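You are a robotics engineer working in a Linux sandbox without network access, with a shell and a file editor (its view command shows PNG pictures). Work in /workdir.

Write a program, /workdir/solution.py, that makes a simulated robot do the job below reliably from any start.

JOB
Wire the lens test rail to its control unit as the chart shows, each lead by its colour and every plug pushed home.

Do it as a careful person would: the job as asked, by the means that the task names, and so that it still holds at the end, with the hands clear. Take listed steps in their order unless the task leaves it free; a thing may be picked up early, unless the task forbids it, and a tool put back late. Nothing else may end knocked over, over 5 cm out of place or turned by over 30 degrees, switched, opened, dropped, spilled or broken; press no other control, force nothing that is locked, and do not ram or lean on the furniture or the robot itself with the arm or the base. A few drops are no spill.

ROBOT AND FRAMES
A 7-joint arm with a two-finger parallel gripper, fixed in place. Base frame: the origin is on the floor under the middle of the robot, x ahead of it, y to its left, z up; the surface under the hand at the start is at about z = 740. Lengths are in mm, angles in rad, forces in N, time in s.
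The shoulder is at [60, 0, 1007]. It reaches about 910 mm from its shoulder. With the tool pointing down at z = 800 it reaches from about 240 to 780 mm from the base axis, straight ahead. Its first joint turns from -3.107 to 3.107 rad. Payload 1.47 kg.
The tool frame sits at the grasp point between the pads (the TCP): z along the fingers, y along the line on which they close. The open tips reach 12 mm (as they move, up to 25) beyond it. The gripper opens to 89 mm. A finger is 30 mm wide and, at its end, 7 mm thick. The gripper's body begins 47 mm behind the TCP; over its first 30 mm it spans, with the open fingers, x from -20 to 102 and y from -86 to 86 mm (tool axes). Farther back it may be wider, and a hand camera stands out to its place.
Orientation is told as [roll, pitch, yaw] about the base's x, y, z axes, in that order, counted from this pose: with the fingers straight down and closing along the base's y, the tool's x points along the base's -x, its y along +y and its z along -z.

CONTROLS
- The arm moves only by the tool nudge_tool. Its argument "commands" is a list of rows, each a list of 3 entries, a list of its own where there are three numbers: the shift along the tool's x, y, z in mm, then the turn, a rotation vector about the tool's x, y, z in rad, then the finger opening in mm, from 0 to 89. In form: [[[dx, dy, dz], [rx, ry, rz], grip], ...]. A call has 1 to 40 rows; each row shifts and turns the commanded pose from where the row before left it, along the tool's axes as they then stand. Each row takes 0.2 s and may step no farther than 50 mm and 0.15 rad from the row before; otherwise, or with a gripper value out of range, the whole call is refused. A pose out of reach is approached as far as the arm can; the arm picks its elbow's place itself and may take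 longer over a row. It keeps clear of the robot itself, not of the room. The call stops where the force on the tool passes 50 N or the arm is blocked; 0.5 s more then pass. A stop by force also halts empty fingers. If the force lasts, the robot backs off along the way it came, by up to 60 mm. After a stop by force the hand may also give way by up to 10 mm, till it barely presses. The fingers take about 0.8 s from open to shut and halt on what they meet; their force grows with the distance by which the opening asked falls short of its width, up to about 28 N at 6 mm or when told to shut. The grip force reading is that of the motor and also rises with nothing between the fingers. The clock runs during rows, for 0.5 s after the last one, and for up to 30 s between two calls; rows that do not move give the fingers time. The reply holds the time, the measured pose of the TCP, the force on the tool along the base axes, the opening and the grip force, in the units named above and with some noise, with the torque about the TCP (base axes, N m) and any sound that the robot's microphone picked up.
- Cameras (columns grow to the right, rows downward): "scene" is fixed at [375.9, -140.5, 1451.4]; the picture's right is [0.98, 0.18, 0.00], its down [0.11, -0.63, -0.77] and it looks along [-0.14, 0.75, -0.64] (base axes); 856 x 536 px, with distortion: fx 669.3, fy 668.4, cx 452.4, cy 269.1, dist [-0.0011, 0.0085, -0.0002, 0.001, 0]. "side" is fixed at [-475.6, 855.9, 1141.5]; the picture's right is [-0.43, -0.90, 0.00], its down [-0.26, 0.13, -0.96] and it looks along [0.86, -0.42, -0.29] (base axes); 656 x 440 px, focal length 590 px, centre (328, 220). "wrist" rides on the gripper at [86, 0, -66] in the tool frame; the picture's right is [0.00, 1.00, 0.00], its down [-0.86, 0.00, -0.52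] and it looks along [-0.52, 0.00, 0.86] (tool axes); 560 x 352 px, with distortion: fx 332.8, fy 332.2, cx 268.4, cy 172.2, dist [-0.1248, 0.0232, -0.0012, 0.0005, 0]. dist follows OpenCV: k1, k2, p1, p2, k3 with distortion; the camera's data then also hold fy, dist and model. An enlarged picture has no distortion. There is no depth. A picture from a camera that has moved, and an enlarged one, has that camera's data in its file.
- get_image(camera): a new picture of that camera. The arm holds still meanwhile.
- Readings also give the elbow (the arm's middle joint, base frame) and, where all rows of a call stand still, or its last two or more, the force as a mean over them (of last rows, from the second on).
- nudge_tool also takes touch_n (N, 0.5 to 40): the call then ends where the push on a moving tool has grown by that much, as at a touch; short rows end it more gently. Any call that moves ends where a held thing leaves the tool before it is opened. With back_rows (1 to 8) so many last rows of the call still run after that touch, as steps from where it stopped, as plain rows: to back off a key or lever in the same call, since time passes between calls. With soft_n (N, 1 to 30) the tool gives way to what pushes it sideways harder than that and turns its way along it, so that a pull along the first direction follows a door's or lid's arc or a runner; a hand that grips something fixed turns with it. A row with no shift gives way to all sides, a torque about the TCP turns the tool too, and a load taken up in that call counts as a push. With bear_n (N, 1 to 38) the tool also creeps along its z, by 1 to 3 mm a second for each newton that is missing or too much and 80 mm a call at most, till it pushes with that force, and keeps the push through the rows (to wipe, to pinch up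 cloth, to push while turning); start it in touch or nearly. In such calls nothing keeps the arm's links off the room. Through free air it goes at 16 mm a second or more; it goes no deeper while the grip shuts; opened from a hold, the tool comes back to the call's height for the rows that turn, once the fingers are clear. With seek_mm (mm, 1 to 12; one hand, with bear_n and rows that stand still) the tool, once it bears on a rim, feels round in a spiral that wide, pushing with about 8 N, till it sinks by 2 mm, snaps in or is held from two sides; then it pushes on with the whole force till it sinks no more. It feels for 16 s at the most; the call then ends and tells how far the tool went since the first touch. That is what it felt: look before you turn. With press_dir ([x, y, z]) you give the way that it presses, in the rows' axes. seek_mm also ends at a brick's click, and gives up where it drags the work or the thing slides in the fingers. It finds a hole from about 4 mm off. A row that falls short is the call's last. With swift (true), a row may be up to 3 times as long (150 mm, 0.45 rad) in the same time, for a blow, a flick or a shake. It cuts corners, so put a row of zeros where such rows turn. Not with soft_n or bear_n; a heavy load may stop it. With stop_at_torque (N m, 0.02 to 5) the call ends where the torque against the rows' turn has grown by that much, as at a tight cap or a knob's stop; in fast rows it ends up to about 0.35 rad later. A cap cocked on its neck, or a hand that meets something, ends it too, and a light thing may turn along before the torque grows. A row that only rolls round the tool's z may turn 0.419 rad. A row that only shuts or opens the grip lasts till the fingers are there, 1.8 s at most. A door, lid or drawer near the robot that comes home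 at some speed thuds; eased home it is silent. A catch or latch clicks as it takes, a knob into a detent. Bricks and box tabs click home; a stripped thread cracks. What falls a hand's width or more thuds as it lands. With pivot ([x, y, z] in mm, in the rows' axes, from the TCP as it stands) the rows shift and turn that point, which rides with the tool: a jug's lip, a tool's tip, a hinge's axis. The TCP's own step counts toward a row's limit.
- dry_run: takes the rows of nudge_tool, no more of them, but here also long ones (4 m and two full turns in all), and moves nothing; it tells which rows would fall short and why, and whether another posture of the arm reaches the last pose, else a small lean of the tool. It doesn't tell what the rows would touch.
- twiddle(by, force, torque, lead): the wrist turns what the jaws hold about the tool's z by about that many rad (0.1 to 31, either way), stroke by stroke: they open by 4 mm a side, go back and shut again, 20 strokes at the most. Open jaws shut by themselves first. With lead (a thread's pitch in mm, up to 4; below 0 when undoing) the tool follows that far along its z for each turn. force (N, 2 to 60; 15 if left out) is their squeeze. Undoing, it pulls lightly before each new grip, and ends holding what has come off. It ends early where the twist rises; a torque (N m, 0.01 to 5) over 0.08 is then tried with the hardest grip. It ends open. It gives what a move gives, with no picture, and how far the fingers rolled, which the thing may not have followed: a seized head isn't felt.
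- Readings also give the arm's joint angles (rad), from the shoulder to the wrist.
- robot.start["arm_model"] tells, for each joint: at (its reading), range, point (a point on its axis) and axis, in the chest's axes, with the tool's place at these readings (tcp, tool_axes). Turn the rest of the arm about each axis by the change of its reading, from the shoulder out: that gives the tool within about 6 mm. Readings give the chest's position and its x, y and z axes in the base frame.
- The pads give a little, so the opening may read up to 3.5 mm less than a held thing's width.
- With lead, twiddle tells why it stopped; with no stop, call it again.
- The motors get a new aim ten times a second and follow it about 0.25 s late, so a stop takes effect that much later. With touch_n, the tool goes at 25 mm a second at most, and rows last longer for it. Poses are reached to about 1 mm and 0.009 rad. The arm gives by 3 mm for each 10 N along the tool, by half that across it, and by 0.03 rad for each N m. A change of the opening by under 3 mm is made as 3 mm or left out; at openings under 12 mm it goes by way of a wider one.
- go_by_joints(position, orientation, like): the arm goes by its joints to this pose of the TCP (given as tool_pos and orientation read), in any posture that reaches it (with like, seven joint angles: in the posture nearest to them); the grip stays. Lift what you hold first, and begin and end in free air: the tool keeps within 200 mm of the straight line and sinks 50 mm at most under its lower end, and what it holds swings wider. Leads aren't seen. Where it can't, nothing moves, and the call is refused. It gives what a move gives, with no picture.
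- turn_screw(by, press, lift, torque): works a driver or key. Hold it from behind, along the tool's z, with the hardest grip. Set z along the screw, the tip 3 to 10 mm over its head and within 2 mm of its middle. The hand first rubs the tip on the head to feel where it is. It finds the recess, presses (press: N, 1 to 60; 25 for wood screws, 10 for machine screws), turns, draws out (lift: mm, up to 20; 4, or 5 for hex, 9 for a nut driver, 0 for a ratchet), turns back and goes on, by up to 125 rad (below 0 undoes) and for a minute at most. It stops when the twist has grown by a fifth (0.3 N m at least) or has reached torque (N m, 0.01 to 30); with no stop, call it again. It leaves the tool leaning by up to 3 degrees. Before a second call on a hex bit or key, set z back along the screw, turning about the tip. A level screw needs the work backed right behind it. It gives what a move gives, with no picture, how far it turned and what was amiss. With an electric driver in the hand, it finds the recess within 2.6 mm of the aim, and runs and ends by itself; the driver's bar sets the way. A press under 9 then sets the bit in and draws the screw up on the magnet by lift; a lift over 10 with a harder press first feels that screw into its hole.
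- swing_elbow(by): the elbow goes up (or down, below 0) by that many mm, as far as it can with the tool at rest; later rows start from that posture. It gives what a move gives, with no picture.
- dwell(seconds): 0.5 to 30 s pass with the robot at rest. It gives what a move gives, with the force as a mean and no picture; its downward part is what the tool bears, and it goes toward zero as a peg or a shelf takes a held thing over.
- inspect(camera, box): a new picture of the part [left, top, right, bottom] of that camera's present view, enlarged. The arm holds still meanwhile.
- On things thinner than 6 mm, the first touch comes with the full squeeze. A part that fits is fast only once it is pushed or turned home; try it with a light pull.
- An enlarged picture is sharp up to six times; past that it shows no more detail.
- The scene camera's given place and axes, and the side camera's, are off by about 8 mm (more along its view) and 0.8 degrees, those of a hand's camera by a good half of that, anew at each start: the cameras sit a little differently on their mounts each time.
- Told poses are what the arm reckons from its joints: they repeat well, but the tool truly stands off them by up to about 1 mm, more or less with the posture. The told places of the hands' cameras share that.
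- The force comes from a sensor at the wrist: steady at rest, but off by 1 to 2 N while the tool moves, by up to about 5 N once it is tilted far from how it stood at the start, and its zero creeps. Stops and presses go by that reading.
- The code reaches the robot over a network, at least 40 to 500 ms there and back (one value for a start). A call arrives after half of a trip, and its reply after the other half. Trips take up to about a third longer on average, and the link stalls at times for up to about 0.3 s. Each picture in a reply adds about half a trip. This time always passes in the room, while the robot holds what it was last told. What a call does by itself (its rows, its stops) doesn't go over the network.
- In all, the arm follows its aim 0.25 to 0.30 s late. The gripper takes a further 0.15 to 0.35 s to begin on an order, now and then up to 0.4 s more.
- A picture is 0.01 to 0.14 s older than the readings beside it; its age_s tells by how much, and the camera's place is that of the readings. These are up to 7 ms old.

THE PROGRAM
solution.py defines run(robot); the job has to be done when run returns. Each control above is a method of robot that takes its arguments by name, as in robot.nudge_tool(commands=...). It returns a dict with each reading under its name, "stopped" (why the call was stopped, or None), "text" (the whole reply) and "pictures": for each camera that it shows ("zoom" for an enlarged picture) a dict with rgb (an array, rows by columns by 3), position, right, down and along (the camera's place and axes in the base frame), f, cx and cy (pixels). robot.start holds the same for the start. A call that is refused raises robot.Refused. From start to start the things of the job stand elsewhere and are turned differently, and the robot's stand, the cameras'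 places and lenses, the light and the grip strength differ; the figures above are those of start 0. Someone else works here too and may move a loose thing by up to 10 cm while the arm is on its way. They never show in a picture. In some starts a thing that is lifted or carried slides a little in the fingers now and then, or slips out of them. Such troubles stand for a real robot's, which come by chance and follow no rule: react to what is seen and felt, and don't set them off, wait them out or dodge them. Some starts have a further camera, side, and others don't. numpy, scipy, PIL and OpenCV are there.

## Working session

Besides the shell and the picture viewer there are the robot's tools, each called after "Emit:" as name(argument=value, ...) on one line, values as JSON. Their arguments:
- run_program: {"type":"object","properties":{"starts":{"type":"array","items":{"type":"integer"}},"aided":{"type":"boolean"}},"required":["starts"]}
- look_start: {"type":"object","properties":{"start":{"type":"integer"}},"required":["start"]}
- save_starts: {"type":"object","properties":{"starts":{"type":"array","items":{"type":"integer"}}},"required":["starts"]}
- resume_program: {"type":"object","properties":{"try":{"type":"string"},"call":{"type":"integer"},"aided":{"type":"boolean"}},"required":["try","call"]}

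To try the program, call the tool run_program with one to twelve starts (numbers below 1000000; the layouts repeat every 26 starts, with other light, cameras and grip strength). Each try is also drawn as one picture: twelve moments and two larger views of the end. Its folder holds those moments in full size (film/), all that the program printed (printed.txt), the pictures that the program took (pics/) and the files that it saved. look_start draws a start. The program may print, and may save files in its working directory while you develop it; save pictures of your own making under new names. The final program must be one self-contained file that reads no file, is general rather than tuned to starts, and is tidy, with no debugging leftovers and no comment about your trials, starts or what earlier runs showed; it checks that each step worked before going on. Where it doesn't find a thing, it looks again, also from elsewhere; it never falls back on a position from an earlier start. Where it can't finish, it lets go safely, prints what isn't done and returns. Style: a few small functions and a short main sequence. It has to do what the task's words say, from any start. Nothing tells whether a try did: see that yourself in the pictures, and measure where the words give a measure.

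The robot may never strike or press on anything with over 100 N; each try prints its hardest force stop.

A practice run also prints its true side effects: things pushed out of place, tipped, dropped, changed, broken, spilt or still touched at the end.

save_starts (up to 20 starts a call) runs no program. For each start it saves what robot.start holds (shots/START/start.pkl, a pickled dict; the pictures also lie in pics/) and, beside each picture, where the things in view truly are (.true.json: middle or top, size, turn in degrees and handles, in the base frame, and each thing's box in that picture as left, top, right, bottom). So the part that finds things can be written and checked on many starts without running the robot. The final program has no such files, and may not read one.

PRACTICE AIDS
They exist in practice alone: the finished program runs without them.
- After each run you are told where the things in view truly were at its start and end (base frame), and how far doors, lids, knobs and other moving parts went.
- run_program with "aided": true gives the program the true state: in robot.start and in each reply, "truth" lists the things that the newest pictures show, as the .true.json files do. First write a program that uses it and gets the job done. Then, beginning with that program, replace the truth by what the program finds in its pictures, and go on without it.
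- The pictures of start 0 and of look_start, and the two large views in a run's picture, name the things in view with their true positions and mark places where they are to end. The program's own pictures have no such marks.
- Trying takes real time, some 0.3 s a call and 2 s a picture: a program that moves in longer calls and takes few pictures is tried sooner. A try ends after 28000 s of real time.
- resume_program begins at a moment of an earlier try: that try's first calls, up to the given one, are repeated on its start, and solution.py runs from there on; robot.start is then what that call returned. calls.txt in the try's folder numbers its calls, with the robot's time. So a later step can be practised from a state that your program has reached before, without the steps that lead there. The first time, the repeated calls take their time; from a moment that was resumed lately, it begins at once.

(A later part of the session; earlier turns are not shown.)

View /workdir/runs/013_start6/film.png

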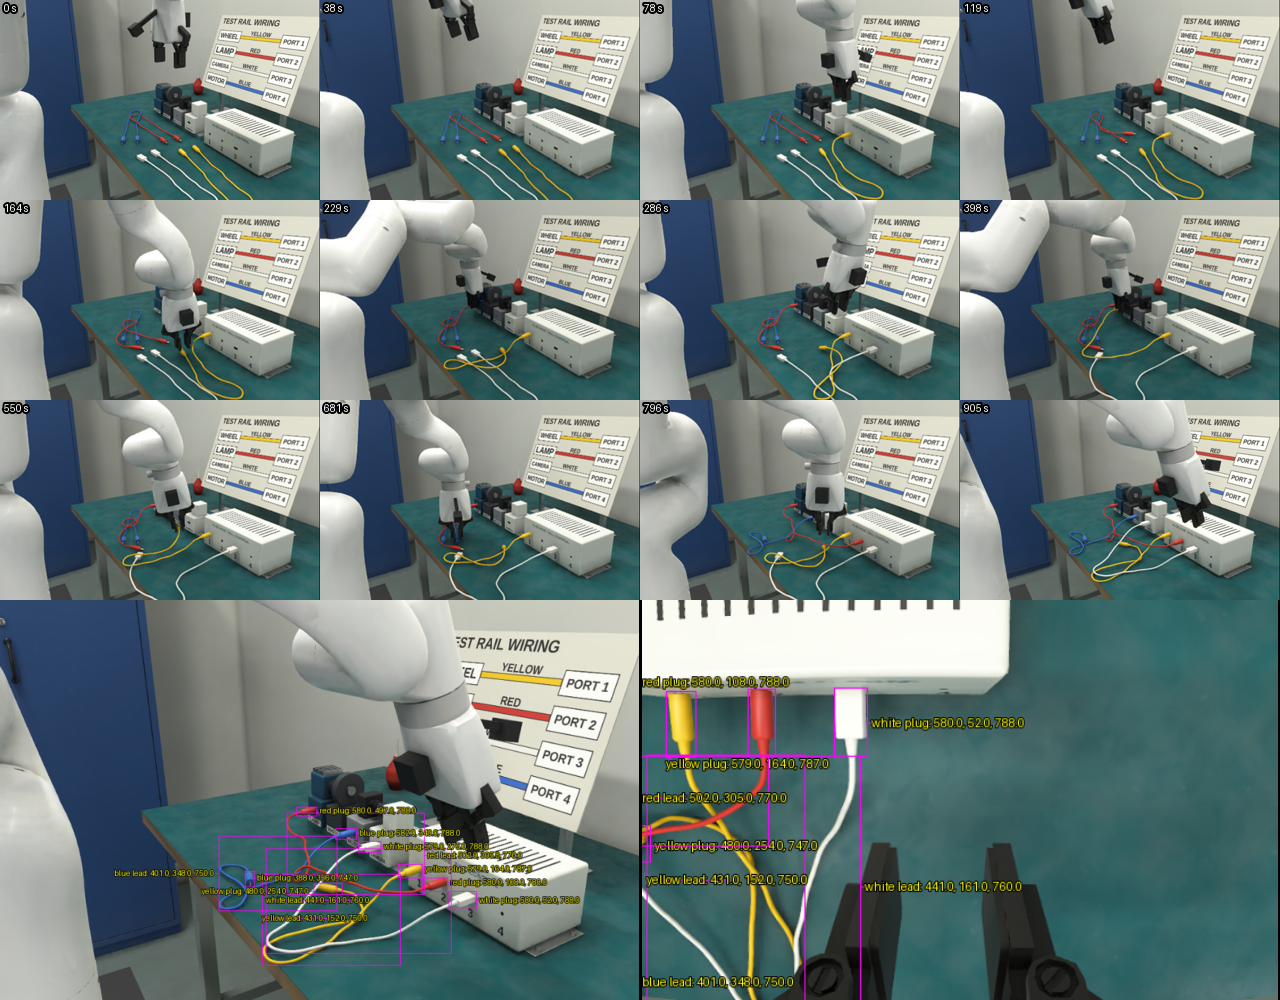

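```bash
cd /workdir && ls && cat build.sh && wc -l src/* && cat src/a_base.py
```

```text
__pycache__
build.sh
coarse.py
dev.py
e1.py
e2.py
e3.py
e4.py
e5.py
e6.py
fix_coarse.pkl
kin.py
lib0.py
m.py
mont.py
mont2.py
pics
runs
shape.py
shots
solution.py
src
start0
tri0.py
tri1.py
view
x1.py
x2.py
x3.py
x4.py
x5.py
x6.py
x7.py
x8.py
x9.py
#!/bin/bash
cd /workdir
if [ "$1" = final ]; then cat src/[a-e]_*.py | grep -v '#DEBUG' > solution.py
else cat src/[a-e]_*.py src/t_debug.py $1 > solution.py; fi
python3 -m py_compile solution.py && wc -l solution.py
  251 src/a_base.py
  141 src/b_rig.py
  156 src/c_see.py
  113 src/d_plan.py
  172 src/e_do.py
   23 src/t1.py
   37 src/t_debug.py
  893 total
"""Wires the lens test rail to its control unit. Lengths in mm, angles in rad, forces in N."""
from collections import namedtuple
from itertools import product

import cv2
import numpy as np
from scipy.optimize import least_squares
from scipy.spatial.transform import Rotation

# The chart: each lead's colour and the two sockets that it joins.
CHART = {"yellow": ("WHEEL", "PORT 1"), "red": ("LAMP", "PORT 2"),
         "white": ("CAMERA", "PORT 3"), "blue": ("MOTOR", "PORT 4")}

# The rig's frame: origin on the bench under PORT 1, x into the sockets' face, y to the left, z up.
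# Each socket: its y and half the width and height of its opening.
SOCKETS = {"LAMP": (333, 3.3, 3.3), "WHEEL": (259, 3.3, 3.3), "MOTOR": (185, 2.25, 2.25),
           "CAMERA": (111, 6.55, 2.8), "PORT 1": (0, 3.3, 3.3), "PORT 2": (-56, 3.3, 3.3),
           "PORT 3": (-112, 6.55, 2.8), "PORT 4": (-168, 2.25, 2.25)}
SOCKET_HEIGHT = 48.0
BENCH_HEIGHT, BENCH_DEPTH = 740.0, 270.0
# How the rig looks from afar: boxes (x, y and z ranges) and their colours.
PALE, BENCH, NAVY = (200, 200, 195), (40, 95, 100), (35, 70, 100)
RIG_LOOKS = [((8, 8), (-190, 22), (98, 98), PALE), ((122, 122), (-190, 22), (98, 98), PALE),
             ((0, 0), (-190, 22), (14, 90), PALE), ((0, 0), (91, 131), (38, 68), PALE),
             ((0, 0), (165, 205), (38, 68), (105, 105, 115)), ((0, 0), (239, 279), (38, 68), (50, 50, 55)),
             ((0, 0), (313, 353), (38, 68), NAVY), ((10, 10), (313, 353), (80, 115), NAVY),
             ((-25, -12), (-220, 380), (0, 0), BENCH), ((-10, 40), (-240, -225), (0, 0), BENCH),
             ((-10, 30), (400, 410), (0, 0), BENCH)]

# Each kind of plug: half the width and height of its body, and the length of its pin.
# A plug's frame: origin at the front of its body, x along the pin.
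Shape = namedtuple("Shape", "wide high pin")
PLUGS = {"yellow": Shape(6.5, 6.5, 10), "red": Shape(6.5, 6.5, 10),
         "white": Shape(8.5, 5.0, 9), "blue": Shape(6.5, 6.5, 14)}
BODY, RELIEF, CABLE, STRIDE = 30.0, 10.0, 4.0, 6.0

# The hand with its fingers nearly shut, as boxes in the tool's frame; a plug is held GRIP_BACK behind its front.
TIP, FINGER_HALF, FINGER_THICK, GRIP_BACK = 25.3, 15.0, 7.0, 21.0
HAND = [((-16, 16), (-18, 18), (12, 25)), ((-16, 16), (-24, 24), (-5, 12)), ((-14, 14), (-42, 42), (-22, -22)),
        ((-12, 12), (-62, 62), (-42, -42)), ((-22, 28), (-53, 53), (-125, -47)), ((77, 100), (-14, 14), (-83, -68)),
        ((28, 111), (-14, 14), (-102, -89)), ((-57, -33), (-20, 20), (-123, -85))]
WRIST_REACH = 690.0

SHOULDER = np.array([60.0, 0.0, 1007.0])
LENS = np.array([86.0, 0.0, -66.0])
X, Y, Z = np.eye(3)


class Trouble(Exception):
    """A step did not work."""


# ---------------------------------------------------------------- geometry

def turned(vector):
    return Rotation.from_rotvec(vector).as_matrix()


def wrapped(angle):
    return (angle + np.pi) % (2 * np.pi) - np.pi


def bearing(vector):
    return np.arctan2(vector[1], vector[0])


class Pose(namedtuple("Pose", "p R")):
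    """A place and its axes. pose(points) takes points out of that frame, pose.local(points) into it."""

    def __call__(self, points):
        return np.asarray(points, float) @ self.R.T + self.p

    def local(self, points):
        return (np.asarray(points, float) - self.p) @ self.R

    def times(self, inner):
        return Pose(self(inner.p), self.R @ inner.R)

    def shifted(self, by):
        return Pose(self.p + by, self.R)

    @property
    def heading(self):
        return bearing(self.R[:, 0])


def level(place, heading):
    return Pose(np.array(place, float), turned(Z * heading))


def hand_axes(heading, lean=0.0, roll=0.0):
    """Fingers down and the hand camera towards heading; lean tips the fingers that way, roll to its left."""
    return turned(Z * heading) @ turned(X * roll) @ turned(-Y * lean) @ np.diag([1.0, -1.0, -1.0])


def wrist_point(hand):
    return hand((0, 0, -247))


def outward(hand):
    """The bearing of the arm for that pose of the hand."""
    return bearing(hand((0, 0, -120)) - SHOULDER)


def lattice(ranges, step):
    """Evenly spread points in the box with these ranges."""
    return np.array(list(product(*[np.linspace(a, b, int(np.ceil((b - a) / step)) + 1) for a, b in ranges])))


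class View:
    """A picture with its camera."""

    def __init__(self, data, mount_error=np.zeros(6)):
        self.data, self.rgb = data, data["rgb"]
        axes = np.array([data["right"], data["down"], data["along"]], float).T
        self.camera = Pose(data["position"] + axes @ mount_error[:3], axes @ turned(mount_error[3:]))

    def pixels(self, points):
        c = self.camera.local(points)
        return c[..., :2] / np.maximum(c[..., 2:], 1) * self.data["f"] + (self.data["cx"], self.data["cy"])

    def shows(self, points, margin=0):
        at = self.pixels(points)
        return np.all((at >= margin) & (at <= np.array(self.rgb.shape[1::-1]) - 1 - margin), axis=-1)

    def spot(self, pixels, height):
        """Where the rays through these pixels meet the level plane at that height."""
        at = (np.asarray(pixels, float) - (self.data["cx"], self.data["cy"])) / self.data["f"]
        rays = np.insert(at, 2, 1, axis=-1) @ self.camera.R.T
        return self.camera.p + rays * (height - self.camera.p[2]) / np.minimum(rays[..., 2:], -0.01)

    def grain(self, point):
        """The size of a pixel at that point."""
        return self.camera.local(point)[2] / self.data["f"]

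    def sample(self, points, image=None):
        """The picture's values at a two-dimensional array of points in space."""
        image = self.rgb if image is None else image
        return cv2.remap(image.astype(np.float32), self.pixels(points).astype(np.float32), None, cv2.INTER_LINEAR)


def sheet(pose, xs, ys):
    """Points in the xy plane of pose; rows follow ys and columns xs."""
    x, y = np.meshgrid(xs, ys)
    return pose(np.dstack([x, y, 0 * x]))


def mean_under(image, mask):
    """The image's mean under the mask, for each place of the mask within the image."""
    return cv2.matchTemplate(np.float32(image), np.float32(mask) / np.float32(mask.sum()), cv2.TM_CCORR)


def peaks(score, least, apart, most):
    """Rows and columns of the highest local maxima, the highest first."""
    score = np.float32(score)
    rows, columns = np.nonzero((score >= cv2.dilate(score, np.ones((apart, apart)))) & (score > least))
    order = np.argsort(-score[rows, columns])[:most]
    return rows[order], columns[order]


# ---------------------------------------------------------------- the arm

class Arm:
    def __init__(self, robot):
        self.robot, self.reading, self.opening = robot, robot.start, 89.0
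        self.mount_error, self.sounds = np.zeros(6), ""
        self.wrist = robot.start["pictures"]["wrist"]
        self.lens_axes = self.pose.R.T @ View(self.wrist).camera.R

    @property
    def pose(self):
        axes = Rotation.from_euler("xyz", self.reading["orientation"]).as_matrix() @ np.diag([-1.0, 1.0, -1.0])
        return Pose(np.array(self.reading["tool_pos"], float), axes)

    @property
    def force(self):
        return np.array(self.reading["contact_force"], float)

    def note(self, reply):
        self.reading = reply
        self.sounds += str(reply.get("heard") or "")

    def send(self, steps, **options):
        """Runs (shift, turn) steps in the tool's axes; tells whether all of them ran."""
        rows = [[list(map(float, shift)), list(map(float, turn)), float(self.opening)] for shift, turn in steps]
        for first in range(0, len(rows), 40):
            self.note(self.robot.nudge_tool(commands=rows[first:first + 40], **options))
            if self.reading["stopped"]:
                return False
        return True

    def hold(self, rows=2, **options):
        return self.send([(0 * X, 0 * X)] * rows, **options)

    def grip(self, opening):
        self.opening = opening
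        self.hold(1)
        return self.reading["width"]

    def swing(self, goal):
        """The turn about the vertical that leads to goal within the range of the last joint."""
        now = self.pose
        turn = wrapped(goal.heading - now.heading)
        if abs(turn) < 0.6:
            return turn
        joint = -self.reading["joint angles"][6]
        twist = joint + wrapped(now.heading - outward(now) - joint)
        return wrapped(goal.heading - outward(goal)) - twist + wrapped(outward(goal) - outward(now))

    def move(self, goal, step=40.0, **options):
        """Goes straight to goal; tells whether it got there without a stop."""
        start, swing = self.pose, self.swing(goal)
        tilt = Rotation.from_matrix(start.R.T @ turned(-Z * swing) @ goal.R).as_rotvec()
        turn = (abs(swing) + np.linalg.norm(tilt)) / min(0.14, 0.04 + step / 300)
        count = int(np.ceil(max(np.linalg.norm(goal.p - start.p) / step, turn, 1)))
        axes = [turned(Z * swing * t) @ start.R @ turned(tilt * t) for t in np.linspace(0, 1, count + 1)]
        steps = [(a.T @ (goal.p - start.p) / count, Rotation.from_matrix(a.T @ b).as_rotvec())
                 for a, b in zip(axes, axes[1:])]
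        return self.send(steps + [(0 * X, 0 * X)], **options)

    def travel(self, goal):
        """Goes to goal through the air above the rig, into the posture with the elbow up."""
        out = outward(goal)
        angles = Rotation.from_matrix(goal.R @ np.diag([-1.0, 1.0, -1.0])).as_euler("xyz")
        posture = [out, 0.3, 0.0, 1.8, 0.0, 1.1, wrapped(out - goal.heading)]
        try:
            self.note(self.robot.go_by_joints(position=goal.p.tolist(), orientation=angles.tolist(),
                                              like=list(map(float, posture))))
            self.hold(1)
        except self.robot.Refused:
            self.move(goal)
        if np.linalg.norm(self.pose.p - goal.p) > 25:
            raise Trouble("a viewpoint is out of reach")

    def aim(self, target, axes, distance, angle):
        """Puts the hand camera at distance from target, seeing it at that angle from the tool's z."""
        self.travel(Pose(target - axes @ (distance * np.array([-np.sin(angle), 0, np.cos(angle)]) + LENS), axes))

    def photograph(self, points=None):
        """An undistorted picture from the hand camera, enlarged to the given points."""
        size = np.array(self.wrist["rgb"].shape[1::-1])
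        low, high = 0 * size, size
        if points is not None:
            c = Pose(self.pose(LENS), self.pose.R @ self.lens_axes).local(points)
            at = np.clip(c[:, :2] / np.maximum(c[:, 2:], 1), -1, 1)
            at *= 1 + self.wrist.get("dist", [0])[0] * (at ** 2).sum(1, keepdims=True)
            at = at * self.wrist["f"] + (self.wrist["cx"], self.wrist["cy"])
            low, high = np.clip(at.min(0), 0, size - 40), np.clip(at.max(0), 40, size)
        reply = self.robot.inspect(camera="wrist", box=[int(v) for v in (*low, *high)])
        return View(reply["pictures"]["zoom"], self.mount_error)
```

```bash
cd /workdir && cat src/b_rig.py src/c_see.py
```

```text
# ---------------------------------------------------------------- finding the rig

def rough_rig(view, near=None):
    """The rig's pose that best fits the picture's colours, and how well (1 is perfect)."""
    parts = [(lattice(box, 24), colour) for *box, colour in RIG_LOOKS]
    points = np.vstack([p for p, _ in parts])
    colours = np.log(np.vstack([np.tile(colour, (len(p), 1)) for p, colour in parts]))
    colours = (colours - colours.mean(0)).ravel()
    image = np.log(cv2.GaussianBlur(view.rgb.astype(np.float32), (0, 0), 1.5) + 8) - 4

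    def scores(guesses):
        out = []
        for part in np.array_split(guesses, len(guesses) // 2000 + 1):
            axes = turned(part[:, 2:] * Z).transpose(0, 2, 1)
            seen = view.sample(points @ axes + (part * (1, 1, 0) + Z * BENCH_HEIGHT)[:, None], image)
            seen = (seen - seen.mean(1, keepdims=True)).reshape(len(part), -1)
            out.append(seen @ colours / (np.linalg.norm(seen, axis=1) + 1) / np.linalg.norm(colours))
        return np.concatenate(out)

    if near is None:
        places = [p for p in lattice([(-900, 900)] * 2, 20)
                  if 400 < np.hypot(*p) < 850 and view.shows([*p, BENCH_HEIGHT])]
        guesses = np.array([(*p, bearing(p) + a) for p in places for a in np.arange(-0.8, 0.81, 0.08)] or [0 * X])
    else:
        guesses = lattice([(-8, 8), (-8, 8), (-4, 4)], 1) * (10, 10, 0.035) + (*near.p[:2], near.heading)
    for step in (10, 5, 2.5, 1.2, 0.6):
        best = guesses[np.argsort(-scores(guesses))[:12]]
        guesses = (best[:, None] + lattice([(-1, 1)] * 3, 1) * (step, step, step / 250)).reshape(-1, 3)
    fit = scores(guesses)
    x, y, heading = guesses[fit.argmax()]
    return level((x, y, BENCH_HEIGHT), heading), fit.max()


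def socket_pose(rig, name):
    return Pose(rig((0, SOCKETS[name][0], SOCKET_HEIGHT)), rig.R)


def socket_spots(view, rig, name, reach):
    """Pixels and strengths of the spots that look most like this socket's opening, within reach of its place."""
    _, wide, high = SOCKETS[name]
    face = Pose(socket_pose(rig, name).p, rig.R @ np.column_stack([Y, Z, X]))
    step, half = 0.25, 11
    points = sheet(face, *[np.arange(-half - r, half + r + step / 2, step) for r in (reach, 2.2 * reach)])
    grey = np.log(view.sample(points).mean(2) + 10)
    x, y = np.meshgrid(*[np.arange(-half, half + step / 2, step)] * 2)
    edge = np.hypot(x, y) - wide if wide == high else np.maximum(abs(x) - wide, abs(y) - high)
    core, rim, around = ((edge > a) & (edge < b) for a, b in ((-1.6, -0.1), (0.1, 0.9), (2.2, 4.4)))
    dark = mean_under(grey, core)
    lifts = [mean_under(grey, rim & side) - dark for side in (x > abs(y), -x > abs(y), y > abs(x), -y > abs(x))]
    clutter = np.sqrt(abs(mean_under(grey ** 2, around) - mean_under(grey, around) ** 2))
    score = np.mean(lifts, 0) * (np.min(lifts, 0) > 0.03) - 1.5 * clutter
    rows, columns = peaks(score, 0.04, 15, 6)
    places = points[rows + len(x) // 2, columns + len(x) // 2]
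    shown = view.shows(places, 12)
    return view.pixels(places[shown]), score[rows, columns][shown]


def sockets_in(views, rig, reach):
    """(view, socket, pixels, strengths) for each socket of which a view shows a likeness."""
    found = [(view, name, *socket_spots(view, rig, name, reach))
             for view in views for name in SOCKETS if view.shows(socket_pose(rig, name).p)]
    return [spots for spots in found if len(spots[2])]


def match_rig(views, rig):
    """The pose near rig that brings most sockets onto their likenesses."""
    guesses = lattice([(-15, 15), (-15, 15), (-9, 9)], 1) * (2, 2, 0.008)
    votes = np.zeros(len(guesses))
    for view, name, pixels, strengths in sockets_in(views, rig, 36):
        places = rig(turned(guesses[:, 2:] * Z) @ (0, SOCKETS[name][0], SOCKET_HEIGHT) + guesses * (1, 1, 0))
        off = np.linalg.norm(view.pixels(places)[:, None] - pixels, axis=2) * view.grain(places[0])
        votes += (np.minimum(strengths, 0.3) * np.exp(-(off / 4) ** 2)).max(1)
    x, y, turn = guesses[votes.argmax()]
    return level(rig((x, y, 0)), rig.heading + turn)


def fit_rig(found, rig):
    """The rig's pose and the hand camera's mounting error that fit the sockets found; also the misses."""
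    def pose(x):
        return level((x[0], x[1], BENCH_HEIGHT), x[2])

    def misses(x):
        out = []
        for view, name, pixels, _ in found:
            view, place = View(view.data, x[3:]), socket_pose(pose(x), name).p
            out.append((view.pixels(place) - pixels[0]) * view.grain(place))
        return np.array(out)

    def residuals(x, scale):
        miss = misses(x) / 0.4
        miss /= (1 + (miss ** 2).sum(1, keepdims=True) / scale ** 2) ** 0.4
        return np.r_[miss.ravel(), x[3:6] / 5, x[6:] / 0.01]

    x = np.r_[rig.p[:2], rig.heading, np.zeros(6)]
    for scale in (20, 8, 4):
        x = least_squares(residuals, x, args=(scale,), x_scale="jac").x
    return pose(x), x[3:], np.linalg.norm(misses(x), axis=1)


def photograph_sockets(arm, rig):
    """Pictures of the rail's and the unit's sockets, each with the hand turned three ways."""
    views = []
    for side, y in ((1, -84), (1, 222), (0, 222), (0, -84), (-1, -84), (-1, 222)):
        axes = hand_axes(rig.heading + side * 1.2, 0.45 if side else 0.62, -side * 0.45)
        arm.aim(rig((0, y, SOCKET_HEIGHT)), axes, 250, 0.3 if side else 0.17)
        views.append(arm.photograph(rig(lattice([(0, 0), (y - 130, y + 130), (25, 75)], 65))))
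    return views


def measure_rig(views, rig):
    """The rig's pose and the hand camera's mounting error, from close pictures of the sockets."""
    rig = match_rig(views, rig)
    for reach in (7, 4, 1.5):
        found = sockets_in(views, rig, reach)
        if len(found) < 10:
            raise Trouble("too few sockets seen")
        rig, error, misses = fit_rig(found, rig)
        views = [View(view.data, error) for view in views]
        log("fit", len(found), (misses < 1.2).sum(), np.median(misses).round(2), rig.p.round(2), round(np.degrees(rig.heading), 2), error.round(4)) #DEBUG
    if (misses < 1.2).sum() < max(15, 0.8 * len(found)):
        raise Trouble("the sockets seen do not fit the rig")
    return rig, error


def find_rig(arm):
    """Finds the rig, by the scene camera's hint or else by looking around with the hand camera."""
    hint, fit = rough_rig(View(arm.robot.start["pictures"]["scene"]))
    first = outward(arm.pose)
    hinted = [bearing(hint((0, 70, 0)) - SHOULDER) + a for a in (0, 0.1) if fit > 0.6]
    for out in hinted + [first + a for a in (0, -0.5, 0.5, -1, 1)]:
        try:
            arm.travel(Pose(level(SHOULDER, out)((440, 0, 85)), hand_axes(out, 0.75)))
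            rig, fit = rough_rig(arm.photograph())
            log("rough", hint.p.round(), np.degrees(hint.heading).round(1), rig.p.round(1), np.degrees(rig.heading).round(1), fit) #DEBUG
            if fit > 0.68:
                rig, arm.mount_error = measure_rig(photograph_sockets(arm, rig), rig)
                return rig
        except Trouble as trouble:
            print("Looking for the rig again:", trouble)
    raise Trouble("the rail and its control unit were not found")


# ---------------------------------------------------------------- seeing the leads

def ramp(value, zero, one):
    return np.clip((value - zero) / (one - zero), 0, 1)


def colour_masks(view, shaded):
    """Soft masks of the leads' colours, of all leads together and of the bare bench."""
    light = np.log(cv2.GaussianBlur(view.rgb.astype(np.float32), (0, 0), 0.6) + 4)
    red, green, blue = light[..., 0] - light[..., 1], light[..., 1], light[..., 2] - light[..., 1]
    teal = np.float32(red < -0.27) * (abs(blue) < 0.2) + 1e-4
    blue = blue - np.average(blue, weights=teal)
    around = cv2.GaussianBlur(green * teal, (0, 0), 25) / cv2.GaussianBlur(teal, (0, 0), 25)
    bright = ramp(green, 3.8, 4.1) if shaded else ramp(green - around, 0.2, 0.55)
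    masks = {"red": ramp(red, 0.15, 0.6) * ramp(blue, -0.8, -0.5),
             "yellow": ramp(blue, -0.33, -0.7) * ramp(red, 0.7, 0.45),
             "blue": ramp(blue, 0.15, 0.4),
             "white": ramp(abs(red), 0.25, 0.13) * ramp(abs(blue), 0.25, 0.15) * bright}
    masks["leads"] = sum(masks.values())
    masks["bench"] = ramp(red, -0.02, -0.16) * ramp(abs(blue), 0.35, 0.2) * (1 - masks["white"])
    blur = 0.7 * view.data["f"] / (view.camera.p[2] - BENCH_HEIGHT)
    return {name: cv2.GaussianBlur(mask, (0, 0), 2 if shaded else blur) for name, mask in masks.items()}


class Sight:
    """Pictures sorted by colour."""

    def __init__(self, *views, shaded=False):
        self.layers = [(view, colour_masks(view, shaded)) for view in views]
        self.fringe = 1.2 + 3 * (views[0].camera.p[2] - BENCH_HEIGHT) / views[0].data["f"]

    def amount(self, name, points):
        """How much of that colour shows at each point of an array of any shape."""
        rows = np.resize(points, (points.size // 3000 + 1, 1000, 3))
        seen = np.max([view.sample(rows, masks[name]) for view, masks in self.layers], 0)
        return seen.ravel()[:points.size // 3].reshape(points.shape[:-1])


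def flat(*boxes, step=2.0):
    """Points of the boxes (x range, y range) in the xy plane and of their mirror images in y."""
    points = np.vstack([lattice([*box, (0, 0)], step) for box in boxes])
    return np.vstack([points, points * (1, -1, 1)])


def spread(guesses, points, height):
    """The points of a level thing for each guess (x, y, heading) of its pose."""
    places = guesses * (1, 1, 0) + Z * height
    return points @ turned(guesses[:, 2:] * Z).transpose(0, 2, 1) + places[:, None]


def plug_likeness(sight, colour, guesses, height):
    """How much each guess (x, y, heading) looks like a plug of that colour: 1 is perfect."""
    wide, _, pin = PLUGS[colour]
    shell = 7.2 if colour == "white" else 0.5
    flanks = [lattice([(-BODY + 2, -2), (y, y), (0, 0)], 2) for y in (wide - 1, 1 - wide)]
    inside = flanks + [flat(((-1, -1), (1, wide - 2)), ((-BODY + 1, -BODY + 1), (1, wide - 2))),
                       flat(((-BODY - RELIEF, -4), (1.5, 1.5)), step=4)]
    outside = [flat(((-BODY, 0), (wide + 1, wide + 1))),
               flat(((1, 2.5), (shell, wide)), ((pin + 3, pin + 9), (1.5, 1.5))),
               flat(((-BODY - 3, -BODY - 1), (5.2, wide + 0.5)))]
    own = [sight.amount(colour, spread(guesses, points, height)).mean(1) for points in inside + outside]
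    filled = [0.6 * seen + 0.4 * np.minimum(sight.amount("leads", spread(guesses, points, height)), 1).mean(1)
              for points, seen in zip(inside, own)]
    return (np.minimum(*filled[:2]) + np.mean(filled, 0)) / 2 - np.mean(own[len(inside):], 0)


def fit_plug(sight, colour, middle):
    """The pose of the plug whose body lies near middle, and its likeness."""
    height = BENCH_HEIGHT + PLUGS[colour].high
    near = lattice([(-6, 6), (-6, 6)], 3) + middle[:2]
    guesses = np.array([(*place, turn) for place in near for turn in np.arange(0, 2 * np.pi, np.pi / 16)])

    def fronts(guesses):
        return guesses + BODY / 2 * np.column_stack([np.cos(guesses[:, 2]), np.sin(guesses[:, 2]), 0 * guesses[:, 2]])

    for step in (1.5, 1, 0.5, 0.25):
        best = guesses[np.argsort(-plug_likeness(sight, colour, fronts(guesses), height))[:8]]
        guesses = (best[:, None] + lattice([(-1, 1)] * 3, 1) * (step, step, step / 18)).reshape(-1, 3)
    likeness = plug_likeness(sight, colour, fronts(guesses), height)
    x, y, heading = fronts(guesses)[likeness.argmax()]
    return level((x, y, height), heading), likeness.max()


def find_plugs(sight, rig, colour):
    """The poses of the plugs of that colour that lie on the bench in front of the rig, the clearest first."""
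    points = sheet(rig.shifted(Z * PLUGS[colour].high), np.arange(-BENCH_DEPTH - 10, 0), np.arange(-450, 600))
    x, y = np.meshgrid(*[np.arange(-7, 8)] * 2)
    mask = sight.amount(colour, points)
    blobs = mean_under(mask, np.hypot(x, y) < 6)
    found = []
    for row, column in zip(*peaks(cv2.GaussianBlur(blobs, (0, 0), 3), 0.5, 21, 8)):
        found.append(fit_plug(sight, colour, points[row + 7, column + 7]))
    plugs = []
    for plug, likeness in sorted(found, key=lambda fit: -fit[1]):
        apart = all(np.linalg.norm(plug(-X * 15) - other(-X * 15)) > 11 for other in plugs)
        log("  cand", colour, rig.local(plug.p).round(1), round(np.degrees(wrapped(plug.heading - rig.heading)), 1), round(float(likeness), 2)) #DEBUG
        if likeness > 0.5 and apart and rig.local(plug([0 * X, -X * BODY]))[:, 0].max() < -3:
            plugs.append(plug)
    return plugs


def body_ends(sight, colour, plug):
    """Where the plug's body seems to end and to begin along the x of that pose, or None if it does not show."""
    wide, step = PLUGS[colour].wide, 0.1
    along = np.arange(-BODY - 22, 18, step)
    widths = sight.amount(colour, sheet(plug, along, np.linspace(-wide - 1, wide + 1, 41))).mean(0) * (2 * wide + 2)
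    full = cv2.morphologyEx(np.uint8(widths > 2 * wide - 2.7), cv2.MORPH_OPEN, np.ones((61, 1))).ravel()
    return along[np.nonzero(full)[0][[0, -1]]] if full.sum() * step > BODY / 2 else None


def follow_cable(sight, colour, plug, length=260):
    """Points STRIDE apart from the plug's front back along its cable, as far as that shows."""
    line = [plug(-X * back) for back in np.arange(0, BODY + RELIEF + STRIDE, STRIDE)]
    bends, lost = np.linspace(-0.7, 0.7, 29), 0
    while len(line) * STRIDE < length and lost < 3:
        heading = bearing(line[-1] - line[-2])
        start = np.array([*line[-1][:2], BENCH_HEIGHT + CABLE])
        guesses = np.column_stack([np.tile(start[:2], (len(bends), 1)), heading + bends])
        ahead = spread(guesses, lattice([(3, 15), (-1.5, 1.5), (0, 0)], 1.5), start[2])
        seen = sight.amount(colour, ahead).mean(1)
        best = np.argmax(seen - 0.2 * bends ** 2)
        lost = lost + 1 if seen[best] < 0.25 else 0
        line.append(level(start, heading + bends[best])(X * STRIDE))
    return np.array(line[:len(line) - lost])


def survey(arm, rig, y=65):
    """The bench in front of the rig from high above."""
    arm.aim(rig((-120, y, 0)), hand_axes(rig.heading, 0.3), 450, 0.3)
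    halves = [(y - 380, y + 45), (y - 45, y + 380)]
    return Sight(*[arm.photograph(rig(lattice([(-BENCH_DEPTH, 0), half, (0, 0)], 100))) for half in halves])


def look_down(arm, place, heading):
    """A close sight of a place from straight above, with the hand turned to heading."""
    arm.aim(place, hand_axes(heading, 0.25), 255, 0.25)
    return Sight(arm.photograph(level(place, heading)(lattice([(-50, 50), (-50, 50), (0, 0)], 100))))


def look_in_hand(arm, colour, held):
    """How the ends of a plug show between the fingers; held is its supposed pose in the tool's frame."""
    plug = arm.pose.times(held)
    view = arm.photograph(plug(lattice([(-55, 22), (-20, 20), (0, 0)], 100)))
    return body_ends(Sight(view, shaded=True), colour, plug)


def socket_gap(arm, rig, colour, name):
    """How far the plug stands out from home in that socket, or None if none is there."""
    socket = socket_pose(rig, name)
    arm.aim(socket(-X * 10), hand_axes(rig.heading, 0.35), 230, 0.3)
    view = arm.photograph(socket(lattice([(-60, 10), (-40, 40), (0, 0)], 100)))
    ends = body_ends(Sight(view), colour, socket.shifted(Z * PLUGS[colour].high * 0.5))
    log("gap", name, ends) #DEBUG
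    return None if ends is None else -BODY - ends[0]
```

```bash
cd /workdir && cat src/d_plan.py src/e_do.py src/t_debug.py dev.py m.py
```

```text
# ---------------------------------------------------------------- choosing grips

# A grip: the hand's pose with the fingertips on the bench, its lean, and half the width of what it takes.
Grip = namedtuple("Grip", "hand lean wide")
HAND_POINTS = np.vstack([lattice(box, 12) for box in HAND])


def opening_for(wide):
    return 2 * wide + 8


def grip_at(place, heading, lean, roll, wide):
    """The grip round place, on the axis of something that lies on the bench."""
    axes = hand_axes(heading, lean, roll)
    outer = opening_for(wide) / 2 + FINGER_THICK
    corners = lattice([(-FINGER_HALF, FINGER_HALF), (-outer, outer), (TIP, TIP)], 100) @ axes.T
    height = BENCH_HEIGHT - corners[:, 2].min()
    return Grip(Pose(place + axes[:, 2] * (height - place[2]) / axes[2, 2], axes), lean, wide)


def within_reach(hand):
    return np.linalg.norm(wrist_point(hand) - SHOULDER) < WRIST_REACH


def clears_rig(hand, rig, filled):
    """Whether the hand in that pose keeps off the rig and off the plugs in the filled sockets."""
    x, y, z = rig.local(hand(HAND_POINTS)).T
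    hits = (x > -4) & (y > -215) & (y < 372) & (z < np.where(y > 65, 140, 105))
    for name in filled:
        hits |= (x > -BODY - RELIEF - 12) & (abs(y - SOCKETS[name][0]) < 14) & (abs(z - SOCKET_HEIGHT) < 12)
    return not hits.any()


def feasible(hand, rig, filled):
    twist = wrapped(hand.heading - outward(hand))
    return within_reach(hand) and abs(twist) < 2.95 and clears_rig(hand, rig, filled)


def has_room(sight, colour, grip):
    """Whether the fingers would come down on bare bench, with no other lead between them."""
    outer = opening_for(grip.wide) / 2 + FINGER_THICK + 1.5
    length = (-FINGER_HALF - 2.5, FINGER_HALF + 2.5)
    under, between = (grip.hand(flat((length, across)) + Z * (TIP - 3))
                      for across in ((grip.wide + sight.fringe, outer), (1, grip.wide + sight.fringe)))
    foreign = sight.amount("leads", between) - sight.amount(colour, between)
    return (sight.amount("bench", under) < 0.5).sum() < 3 and (foreign > 0.6).sum() < 4


def pin_is_free(sight, colour, plug):
    """Whether no cable lies across the plug's front end."""
    wide, _, pin = PLUGS[colour]
    beside = plug(flat(((-4, pin), (wide + sight.fringe,) * 2), step=1))
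    return (sight.amount("bench", beside) < 0.5).sum() < 3


def insertion_tilt(rig, colour, name):
    """The least lean and roll of the hand with which the arm reaches that socket."""
    socket = socket_pose(rig, name)
    side = np.sign(rig.R[:, 1] @ (socket.p - SHOULDER))
    tilts = [(0.09, 0), (0.09, 0.1), (0.09, 0.2), (0.14, 0.2), (0.14, 0.3), (0.18, 0.3), (0.18, 0.4), (0.24, 0.4)]
    for lean, roll in tilts:
        roll *= side * (colour != "white")
        axes = hand_axes(rig.heading, lean, roll)
        if within_reach(Pose(socket(X * (12 - GRIP_BACK)) - axes[:, 2] * (TIP - 4), axes)):
            break
    return lean, roll


def plug_grip(plug, colour, lean, rig, filled):
    """The most upright grip with that lean that takes the plug and clears the rig, or None."""
    for roll in (0,) if colour == "white" else (0, 0.1, -0.1, 0.2, -0.2, 0.3, -0.3):
        grip = grip_at(plug(-X * GRIP_BACK), plug.heading, lean, roll, PLUGS[colour].wide)
        if feasible(grip.hand, rig, filled):
            return grip
    return None


def haul_grips(sight, colour, line, rig, filled):
    """The free grips along a lead from its plug on, each with its distance from the plug's front."""
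    for index in range(1, len(line) - 3):
        back = index * STRIDE
        if BODY + 4 < back < BODY + FINGER_HALF + 3:
            continue
        on_body = back < BODY + 5
        heading = bearing(line[max(index - 2, 0)] - line[index + 2])
        rolls = (0, 0.15, -0.15, 0.3, -0.3) if on_body and colour != "white" else (0, 0.1, -0.1)
        grips = (grip_at(line[index], heading + flip, 0, roll, PLUGS[colour].wide if on_body else 4)
                 for roll in rolls for flip in (0, np.pi))
        grip = next((grip for grip in grips if feasible(grip.hand, rig, filled)), None)
        if grip and has_room(sight, colour, grip):
            yield grip, back


def free_place(sight, rig, filled, start, back):
    """A pose on bare bench for a plug that hangs back mm from the fingers; start is where they took hold."""
    places = rig(lattice([(-225, -75), (-200, 330), (0, 0)], 10))
    turns = np.array([0, 0.4, -0.4, 0.8, -0.8, 1.2, -1.2])
    guesses = np.array([(x, y, start.heading + turn) for x, y, _ in places for turn in turns])
    zones = [(flat(((-48, 16), (2, 22)), step=4), 1500), (flat(((-60, 28), (2, 36)), step=6), 300),
             (flat(((-back - 18, -back + 18), (2, 16)), step=4), 500)]
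    cost = sum(weight * (1 - sight.amount("bench", spread(guesses, zone, BENCH_HEIGHT + 3)).mean(1))
               for zone, weight in zones)
    holds = spread(guesses, -X[None] * back, BENCH_HEIGHT)[:, 0]
    cost += 0.25 * np.linalg.norm(holds - start.p, axis=1) + 15 * abs(guesses[:, 2] - start.heading)
    for index in np.argsort(cost):
        place = level((*guesses[index, :2], BENCH_HEIGHT + CABLE), guesses[index, 2])
        hands = [grip_at(place(-X * b), place.heading, 0.1, 0, 10).hand for b in (GRIP_BACK, back)]
        if all(feasible(hand.shifted(rig.R[:, 0] * 10), rig, filled) for hand in hands):
            log("free place", rig.local(place.p).round(), np.degrees(wrapped(place.heading - rig.heading)).round(), cost[index].round()) #DEBUG
            return place
    raise Trouble("no free place on the bench")


# ---------------------------------------------------------------- handling

def touch_down(arm, hand):
    """Lowers the hand along its fingers until it touches; returns how far above hand that was."""
    down = hand.R[:, 2]
    arm.move(hand.shifted(-down * 90))
    arm.move(hand.shifted(-down * 24))
    if arm.move(hand.shifted(-down * 6), step=5, touch_n=5):
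        arm.move(hand.shifted(down * 3), step=1, touch_n=3.5)
    above = arm.pose.p[2] - hand.p[2]
    arm.send([(-Z * (0.9 + 0.3 * abs(arm.force[2])), 0 * X), (0 * X, 0 * X)])
    return above


def rise(arm, by=70):
    arm.move(arm.pose.shifted(-arm.pose.R[:, 2] * by), step=20)


def let_go(arm, wide):
    arm.grip(opening_for(wide) + 2)
    rise(arm, 120)


def pinch(arm, grip, widths):
    """Takes what lies in the grip; its width must be within widths."""
    arm.opening = opening_for(grip.wide)
    above = touch_down(arm, grip.hand)
    log("touched", round(above, 2)) #DEBUG
    if above > 2.3:
        rise(arm, 120)
        raise Trouble("the fingers came down on something")
    width = arm.grip(0)
    log("width", width) #DEBUG
    if not widths[0] <= width <= widths[1]:
        let_go(arm, grip.wide)
        raise Trouble("the fingers did not take what they should")


def haul(arm, rig, sight, colour, plug, filled):
    """Lifts a plug that cannot be taken as it lies, by the nearest free part of its lead, onto free bench."""
    line = follow_cable(sight, colour, plug)
    grip, back = next(haul_grips(sight, colour, line, rig, filled), (None, 0))
    if grip is None:
        raise Trouble(f"no free place to take hold of the {colour} lead")
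    index = round(back / STRIDE)
    start = level(line[index], bearing(line[max(index - 2, 0)] - line[index + 2]))
    place = free_place(sight, rig, filled, start, back)
    log("haul", colour, back, rig.local(start.p).round()) #DEBUG
    if not has_room(look_down(arm, start.p, grip.hand.heading), colour, grip):
        raise Trouble(f"the {colour} lead is not where it was")
    pinch(arm, grip, (0.5, 2 * grip.wide + 1.5))
    heading = grip.hand.heading + wrapped(place.heading - start.heading)
    end = grip_at(place(-X * back), heading, 0, 0, grip.wide).hand
    height = np.clip(back + 25, 75, 170)
    rise(arm, height)
    arm.move(end.shifted(Z * height + place.R[:, 0] * max(back - 60, 0)), step=20)
    arm.move(end.shifted(Z * 22), step=12)
    arm.move(end.shifted(Z * 4), step=4, touch_n=4)
    let_go(arm, grip.wide)


def push(arm, socket, held, force, **options):
    """Pushes the held plug along the socket's axis; returns how far its body stays from the face."""
    arm.hold(15, bear_n=force, press_dir=(arm.pose.R.T @ socket.R[:, 0]).tolist(), **options)
    log("push", force, socket.local(arm.pose(held.p)).round(1), (arm.force @ socket.R).round(1), arm.sounds) #DEBUG
    return -socket.local(arm.pose(held.p))[0]


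def ease_off(arm, socket):
    arm.hold(10, bear_n=1.5, press_dir=(arm.pose.R.T @ socket.R[:, 0]).tolist())


def insert(arm, socket, home, held, pin, seek):
    """Pushes the held plug in, home being the hand's pose at the end; tells whether it went home."""
    inward = socket.R[:, 0]
    for gap in (14, 7, 4):
        arm.move(home.shifted(-inward * (pin + gap)), step=15)
    log("before", socket.local(arm.pose(held.p)).round(1)) #DEBUG
    arm.sounds = ""
    feel = dict(seek_mm=4, pivot=held(X * pin).tolist()) if seek else {}
    gap = push(arm, socket, held, 19, **feel)
    if "snap" not in arm.sounds and gap < pin - 2:
        gap = push(arm, socket, held, 26)
    ease_off(arm, socket)
    if "snap" in arm.sounds or gap < 1.5:
        return True
    arm.move(arm.pose.shifted(-inward * (pin + 20)), step=4)
    return False


def has_slipped(arm, colour, held, ends):
    now = look_in_hand(arm, colour, held) if arm.reading["width"] > 2 * PLUGS[colour].wide - 3 else None
    log("in hand", ends.round(2), None if now is None else (now - ends).round(2), arm.reading["width"]) #DEBUG
    return now is None or abs(now - ends).max() > 1.5


def plug_in(arm, rig, colour, plug, name, filled):
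    """Takes the plug that was seen at that pose and pushes it home in the socket."""
    wide, _, pin = PLUGS[colour]
    lean, roll = insertion_tilt(rig, colour, name)
    sight = look_down(arm, plug(-X * BODY / 2), plug.heading)
    plug, likeness = fit_plug(sight, colour, plug(-X * BODY / 2))
    grip = plug_grip(plug, colour, lean, rig, filled)
    log("close", colour, name, rig.local(plug.p).round(1), np.degrees(wrapped(plug.heading - rig.heading)).round(1), round(float(likeness), 2), lean, roll) #DEBUG
    if likeness < 0.6 or not (grip and has_room(sight, colour, grip) and pin_is_free(sight, colour, plug)):
        raise Trouble(f"the {colour} plug does not lie free where it was seen")
    pinch(arm, grip, (2 * wide - 1.5, 2 * wide + 1))
    held = Pose(arm.pose.local(plug.p) * (1, 0, 1), hand_axes(0, lean).T)
    ends = look_in_hand(arm, colour, held)
    if ends is None:
        let_go(arm, wide)
        raise Trouble(f"the {colour} plug is not in the fingers")
    socket, axes = socket_pose(rig, name), hand_axes(rig.heading, lean, roll)
    home = Pose(socket.p - axes @ held.p, axes)
    stage = home.shifted(Z * 30 - socket.R[:, 0] * 65)
    rise(arm, 75)
    for seek in (False, True):
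        arm.move(stage, step=25)
        if has_slipped(arm, colour, held, ends):
            break
        if insert(arm, socket, home, held, pin, seek):
            return let_go(arm, wide)
    touch_down(arm, grip.hand)
    let_go(arm, wide)
    raise Trouble(f"the {colour} plug slipped or did not go into {name}")


# ---------------------------------------------------------------- the job

def nearer_socket(rig, colour, plug, filled):
    """Of the lead's open sockets, the one on the side where its cable lies."""
    return min((name for name in CHART[colour] if name not in filled),
               key=lambda name: np.linalg.norm(socket_pose(rig, name).p - plug(-X * 150)))


def next_step(arm, rig, filled):
    """Plugs in the free plug nearest to the rig, or else frees one."""
    sight = survey(arm, rig)
    wanted = {colour: sum(name not in filled for name in names) for colour, names in CHART.items()}
    plugs = [(colour, plug) for colour in CHART if wanted[colour]
             for plug in find_plugs(sight, rig, colour)[:wanted[colour]]]
    if not plugs:
        raise Trouble("no loose plug seen")
    plugs.sort(key=lambda found: -rig.local(found[1](-X * GRIP_BACK))[0])
    for colour, plug in plugs:
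        name = nearer_socket(rig, colour, plug, filled)
        grip = plug_grip(plug, colour, insertion_tilt(rig, colour, name)[0], rig, filled)
        if grip is None:
            return haul(arm, rig, sight, colour, plug, filled)
        if has_room(sight, colour, grip) and pin_is_free(sight, colour, plug):
            plug_in(arm, rig, colour, plug, name, filled)
            return filled.add(name)
    haul(arm, rig, sight, *plugs[0], filled)


def run(robot):
    robot = Logged(robot) #DEBUG
    arm, filled = Arm(robot), set()
    rig = find_rig(arm)
    keep("rig", (rig.p, rig.R, arm.mount_error)) #DEBUG
    for _ in range(22):
        if len(filled) == len(SOCKETS):
            break
        try:
            next_step(arm, rig, filled)
        except Trouble as trouble:
            print("Trying again:", trouble)
            log("TROUBLE", trouble) #DEBUG
    gaps = {name: socket_gap(arm, rig, colour, name) for colour, names in CHART.items() for name in names}
    print({name: None if gap is None else round(float(gap), 1) for name, gap in gaps.items()})


import pickle as _pickle #DEBUG
_state = {"n": 0, "clock": 0}


def log(*a):
    with open("log.txt", "a") as f:
        print(f"[{_state['n']} {_state['clock']}]", *a, file=f)


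def keep(name, thing):
    _pickle.dump(thing, open(name + ".pkl", "wb"))


class Logged:
    def __init__(self, robot):
        self.r, self.start, self.Refused = robot, robot.start, robot.Refused
        np.set_printoptions(suppress=True, linewidth=200)

    def __getattr__(self, name):
        def call(**k):
            _state["n"] += 1
            opts = {a: (len(b) if a == "commands" else np.round(b, 2).tolist() if not isinstance(b, str) else b) for a, b in k.items()}
            try:
                r = getattr(self.r, name)(**k)
            except self.Refused as e:
                log("   .", name, opts, "REFUSED", e)
                raise
            _state["clock"] = r.get("clock", _state["clock"])
            if name == "inspect":
                keep(f"pic{_state['n']:03d}", r["pictures"]["zoom"])
                log("   .", name, opts["box"])
            else:
                log("   .", name[:5], opts, *[r.get(x) for x in ("tool_pos", "joint angles", "contact_force", "width", "stopped", "heard")])
            return r
        return call
import json,glob,pickle,sys,time,re
import numpy as np,cv2
np.set_printoptions(suppress=True,linewidth=200)
for _f in sorted(glob.glob('/workdir/src/[a-s]_*.py')): exec(compile(open(_f).read(),_f,'exec'))
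from m import mont
log=print
def pic(f):
    d=json.load(open(f.replace('.png','.json'))); d['rgb']=cv2.imread(f)[...,::-1].copy(); return d
import sys,cv2,numpy as np
def mont(files,out,cols=3,sc=1.0):
    ims=[cv2.imread(f) if isinstance(f,str) else f for f in files]
    ims=[cv2.resize(i,None,fx=sc,fy=sc,interpolation=cv2.INTER_AREA if sc<1 else cv2.INTER_CUBIC) for i in ims]
    H=max(i.shape[0] for i in ims);W=max(i.shape[1] for i in ims)
    M=np.zeros((H*((len(ims)+cols-1)//cols),W*cols,3),np.uint8)
    for j,im in enumerate(ims): M[j//cols*H:j//cols*H+im.shape[0],j%cols*W:j%cols*W+im.shape[1]]=im
    cv2.imwrite(out,M,[cv2.IMWRITE_JPEG_QUALITY,92] if out.endswith('jpg') else [])
if __name__=='__main__': mont(sys.argv[3:],'/workdir/view/m.jpg',int(sys.argv[1]),float(sys.argv[2]))
```

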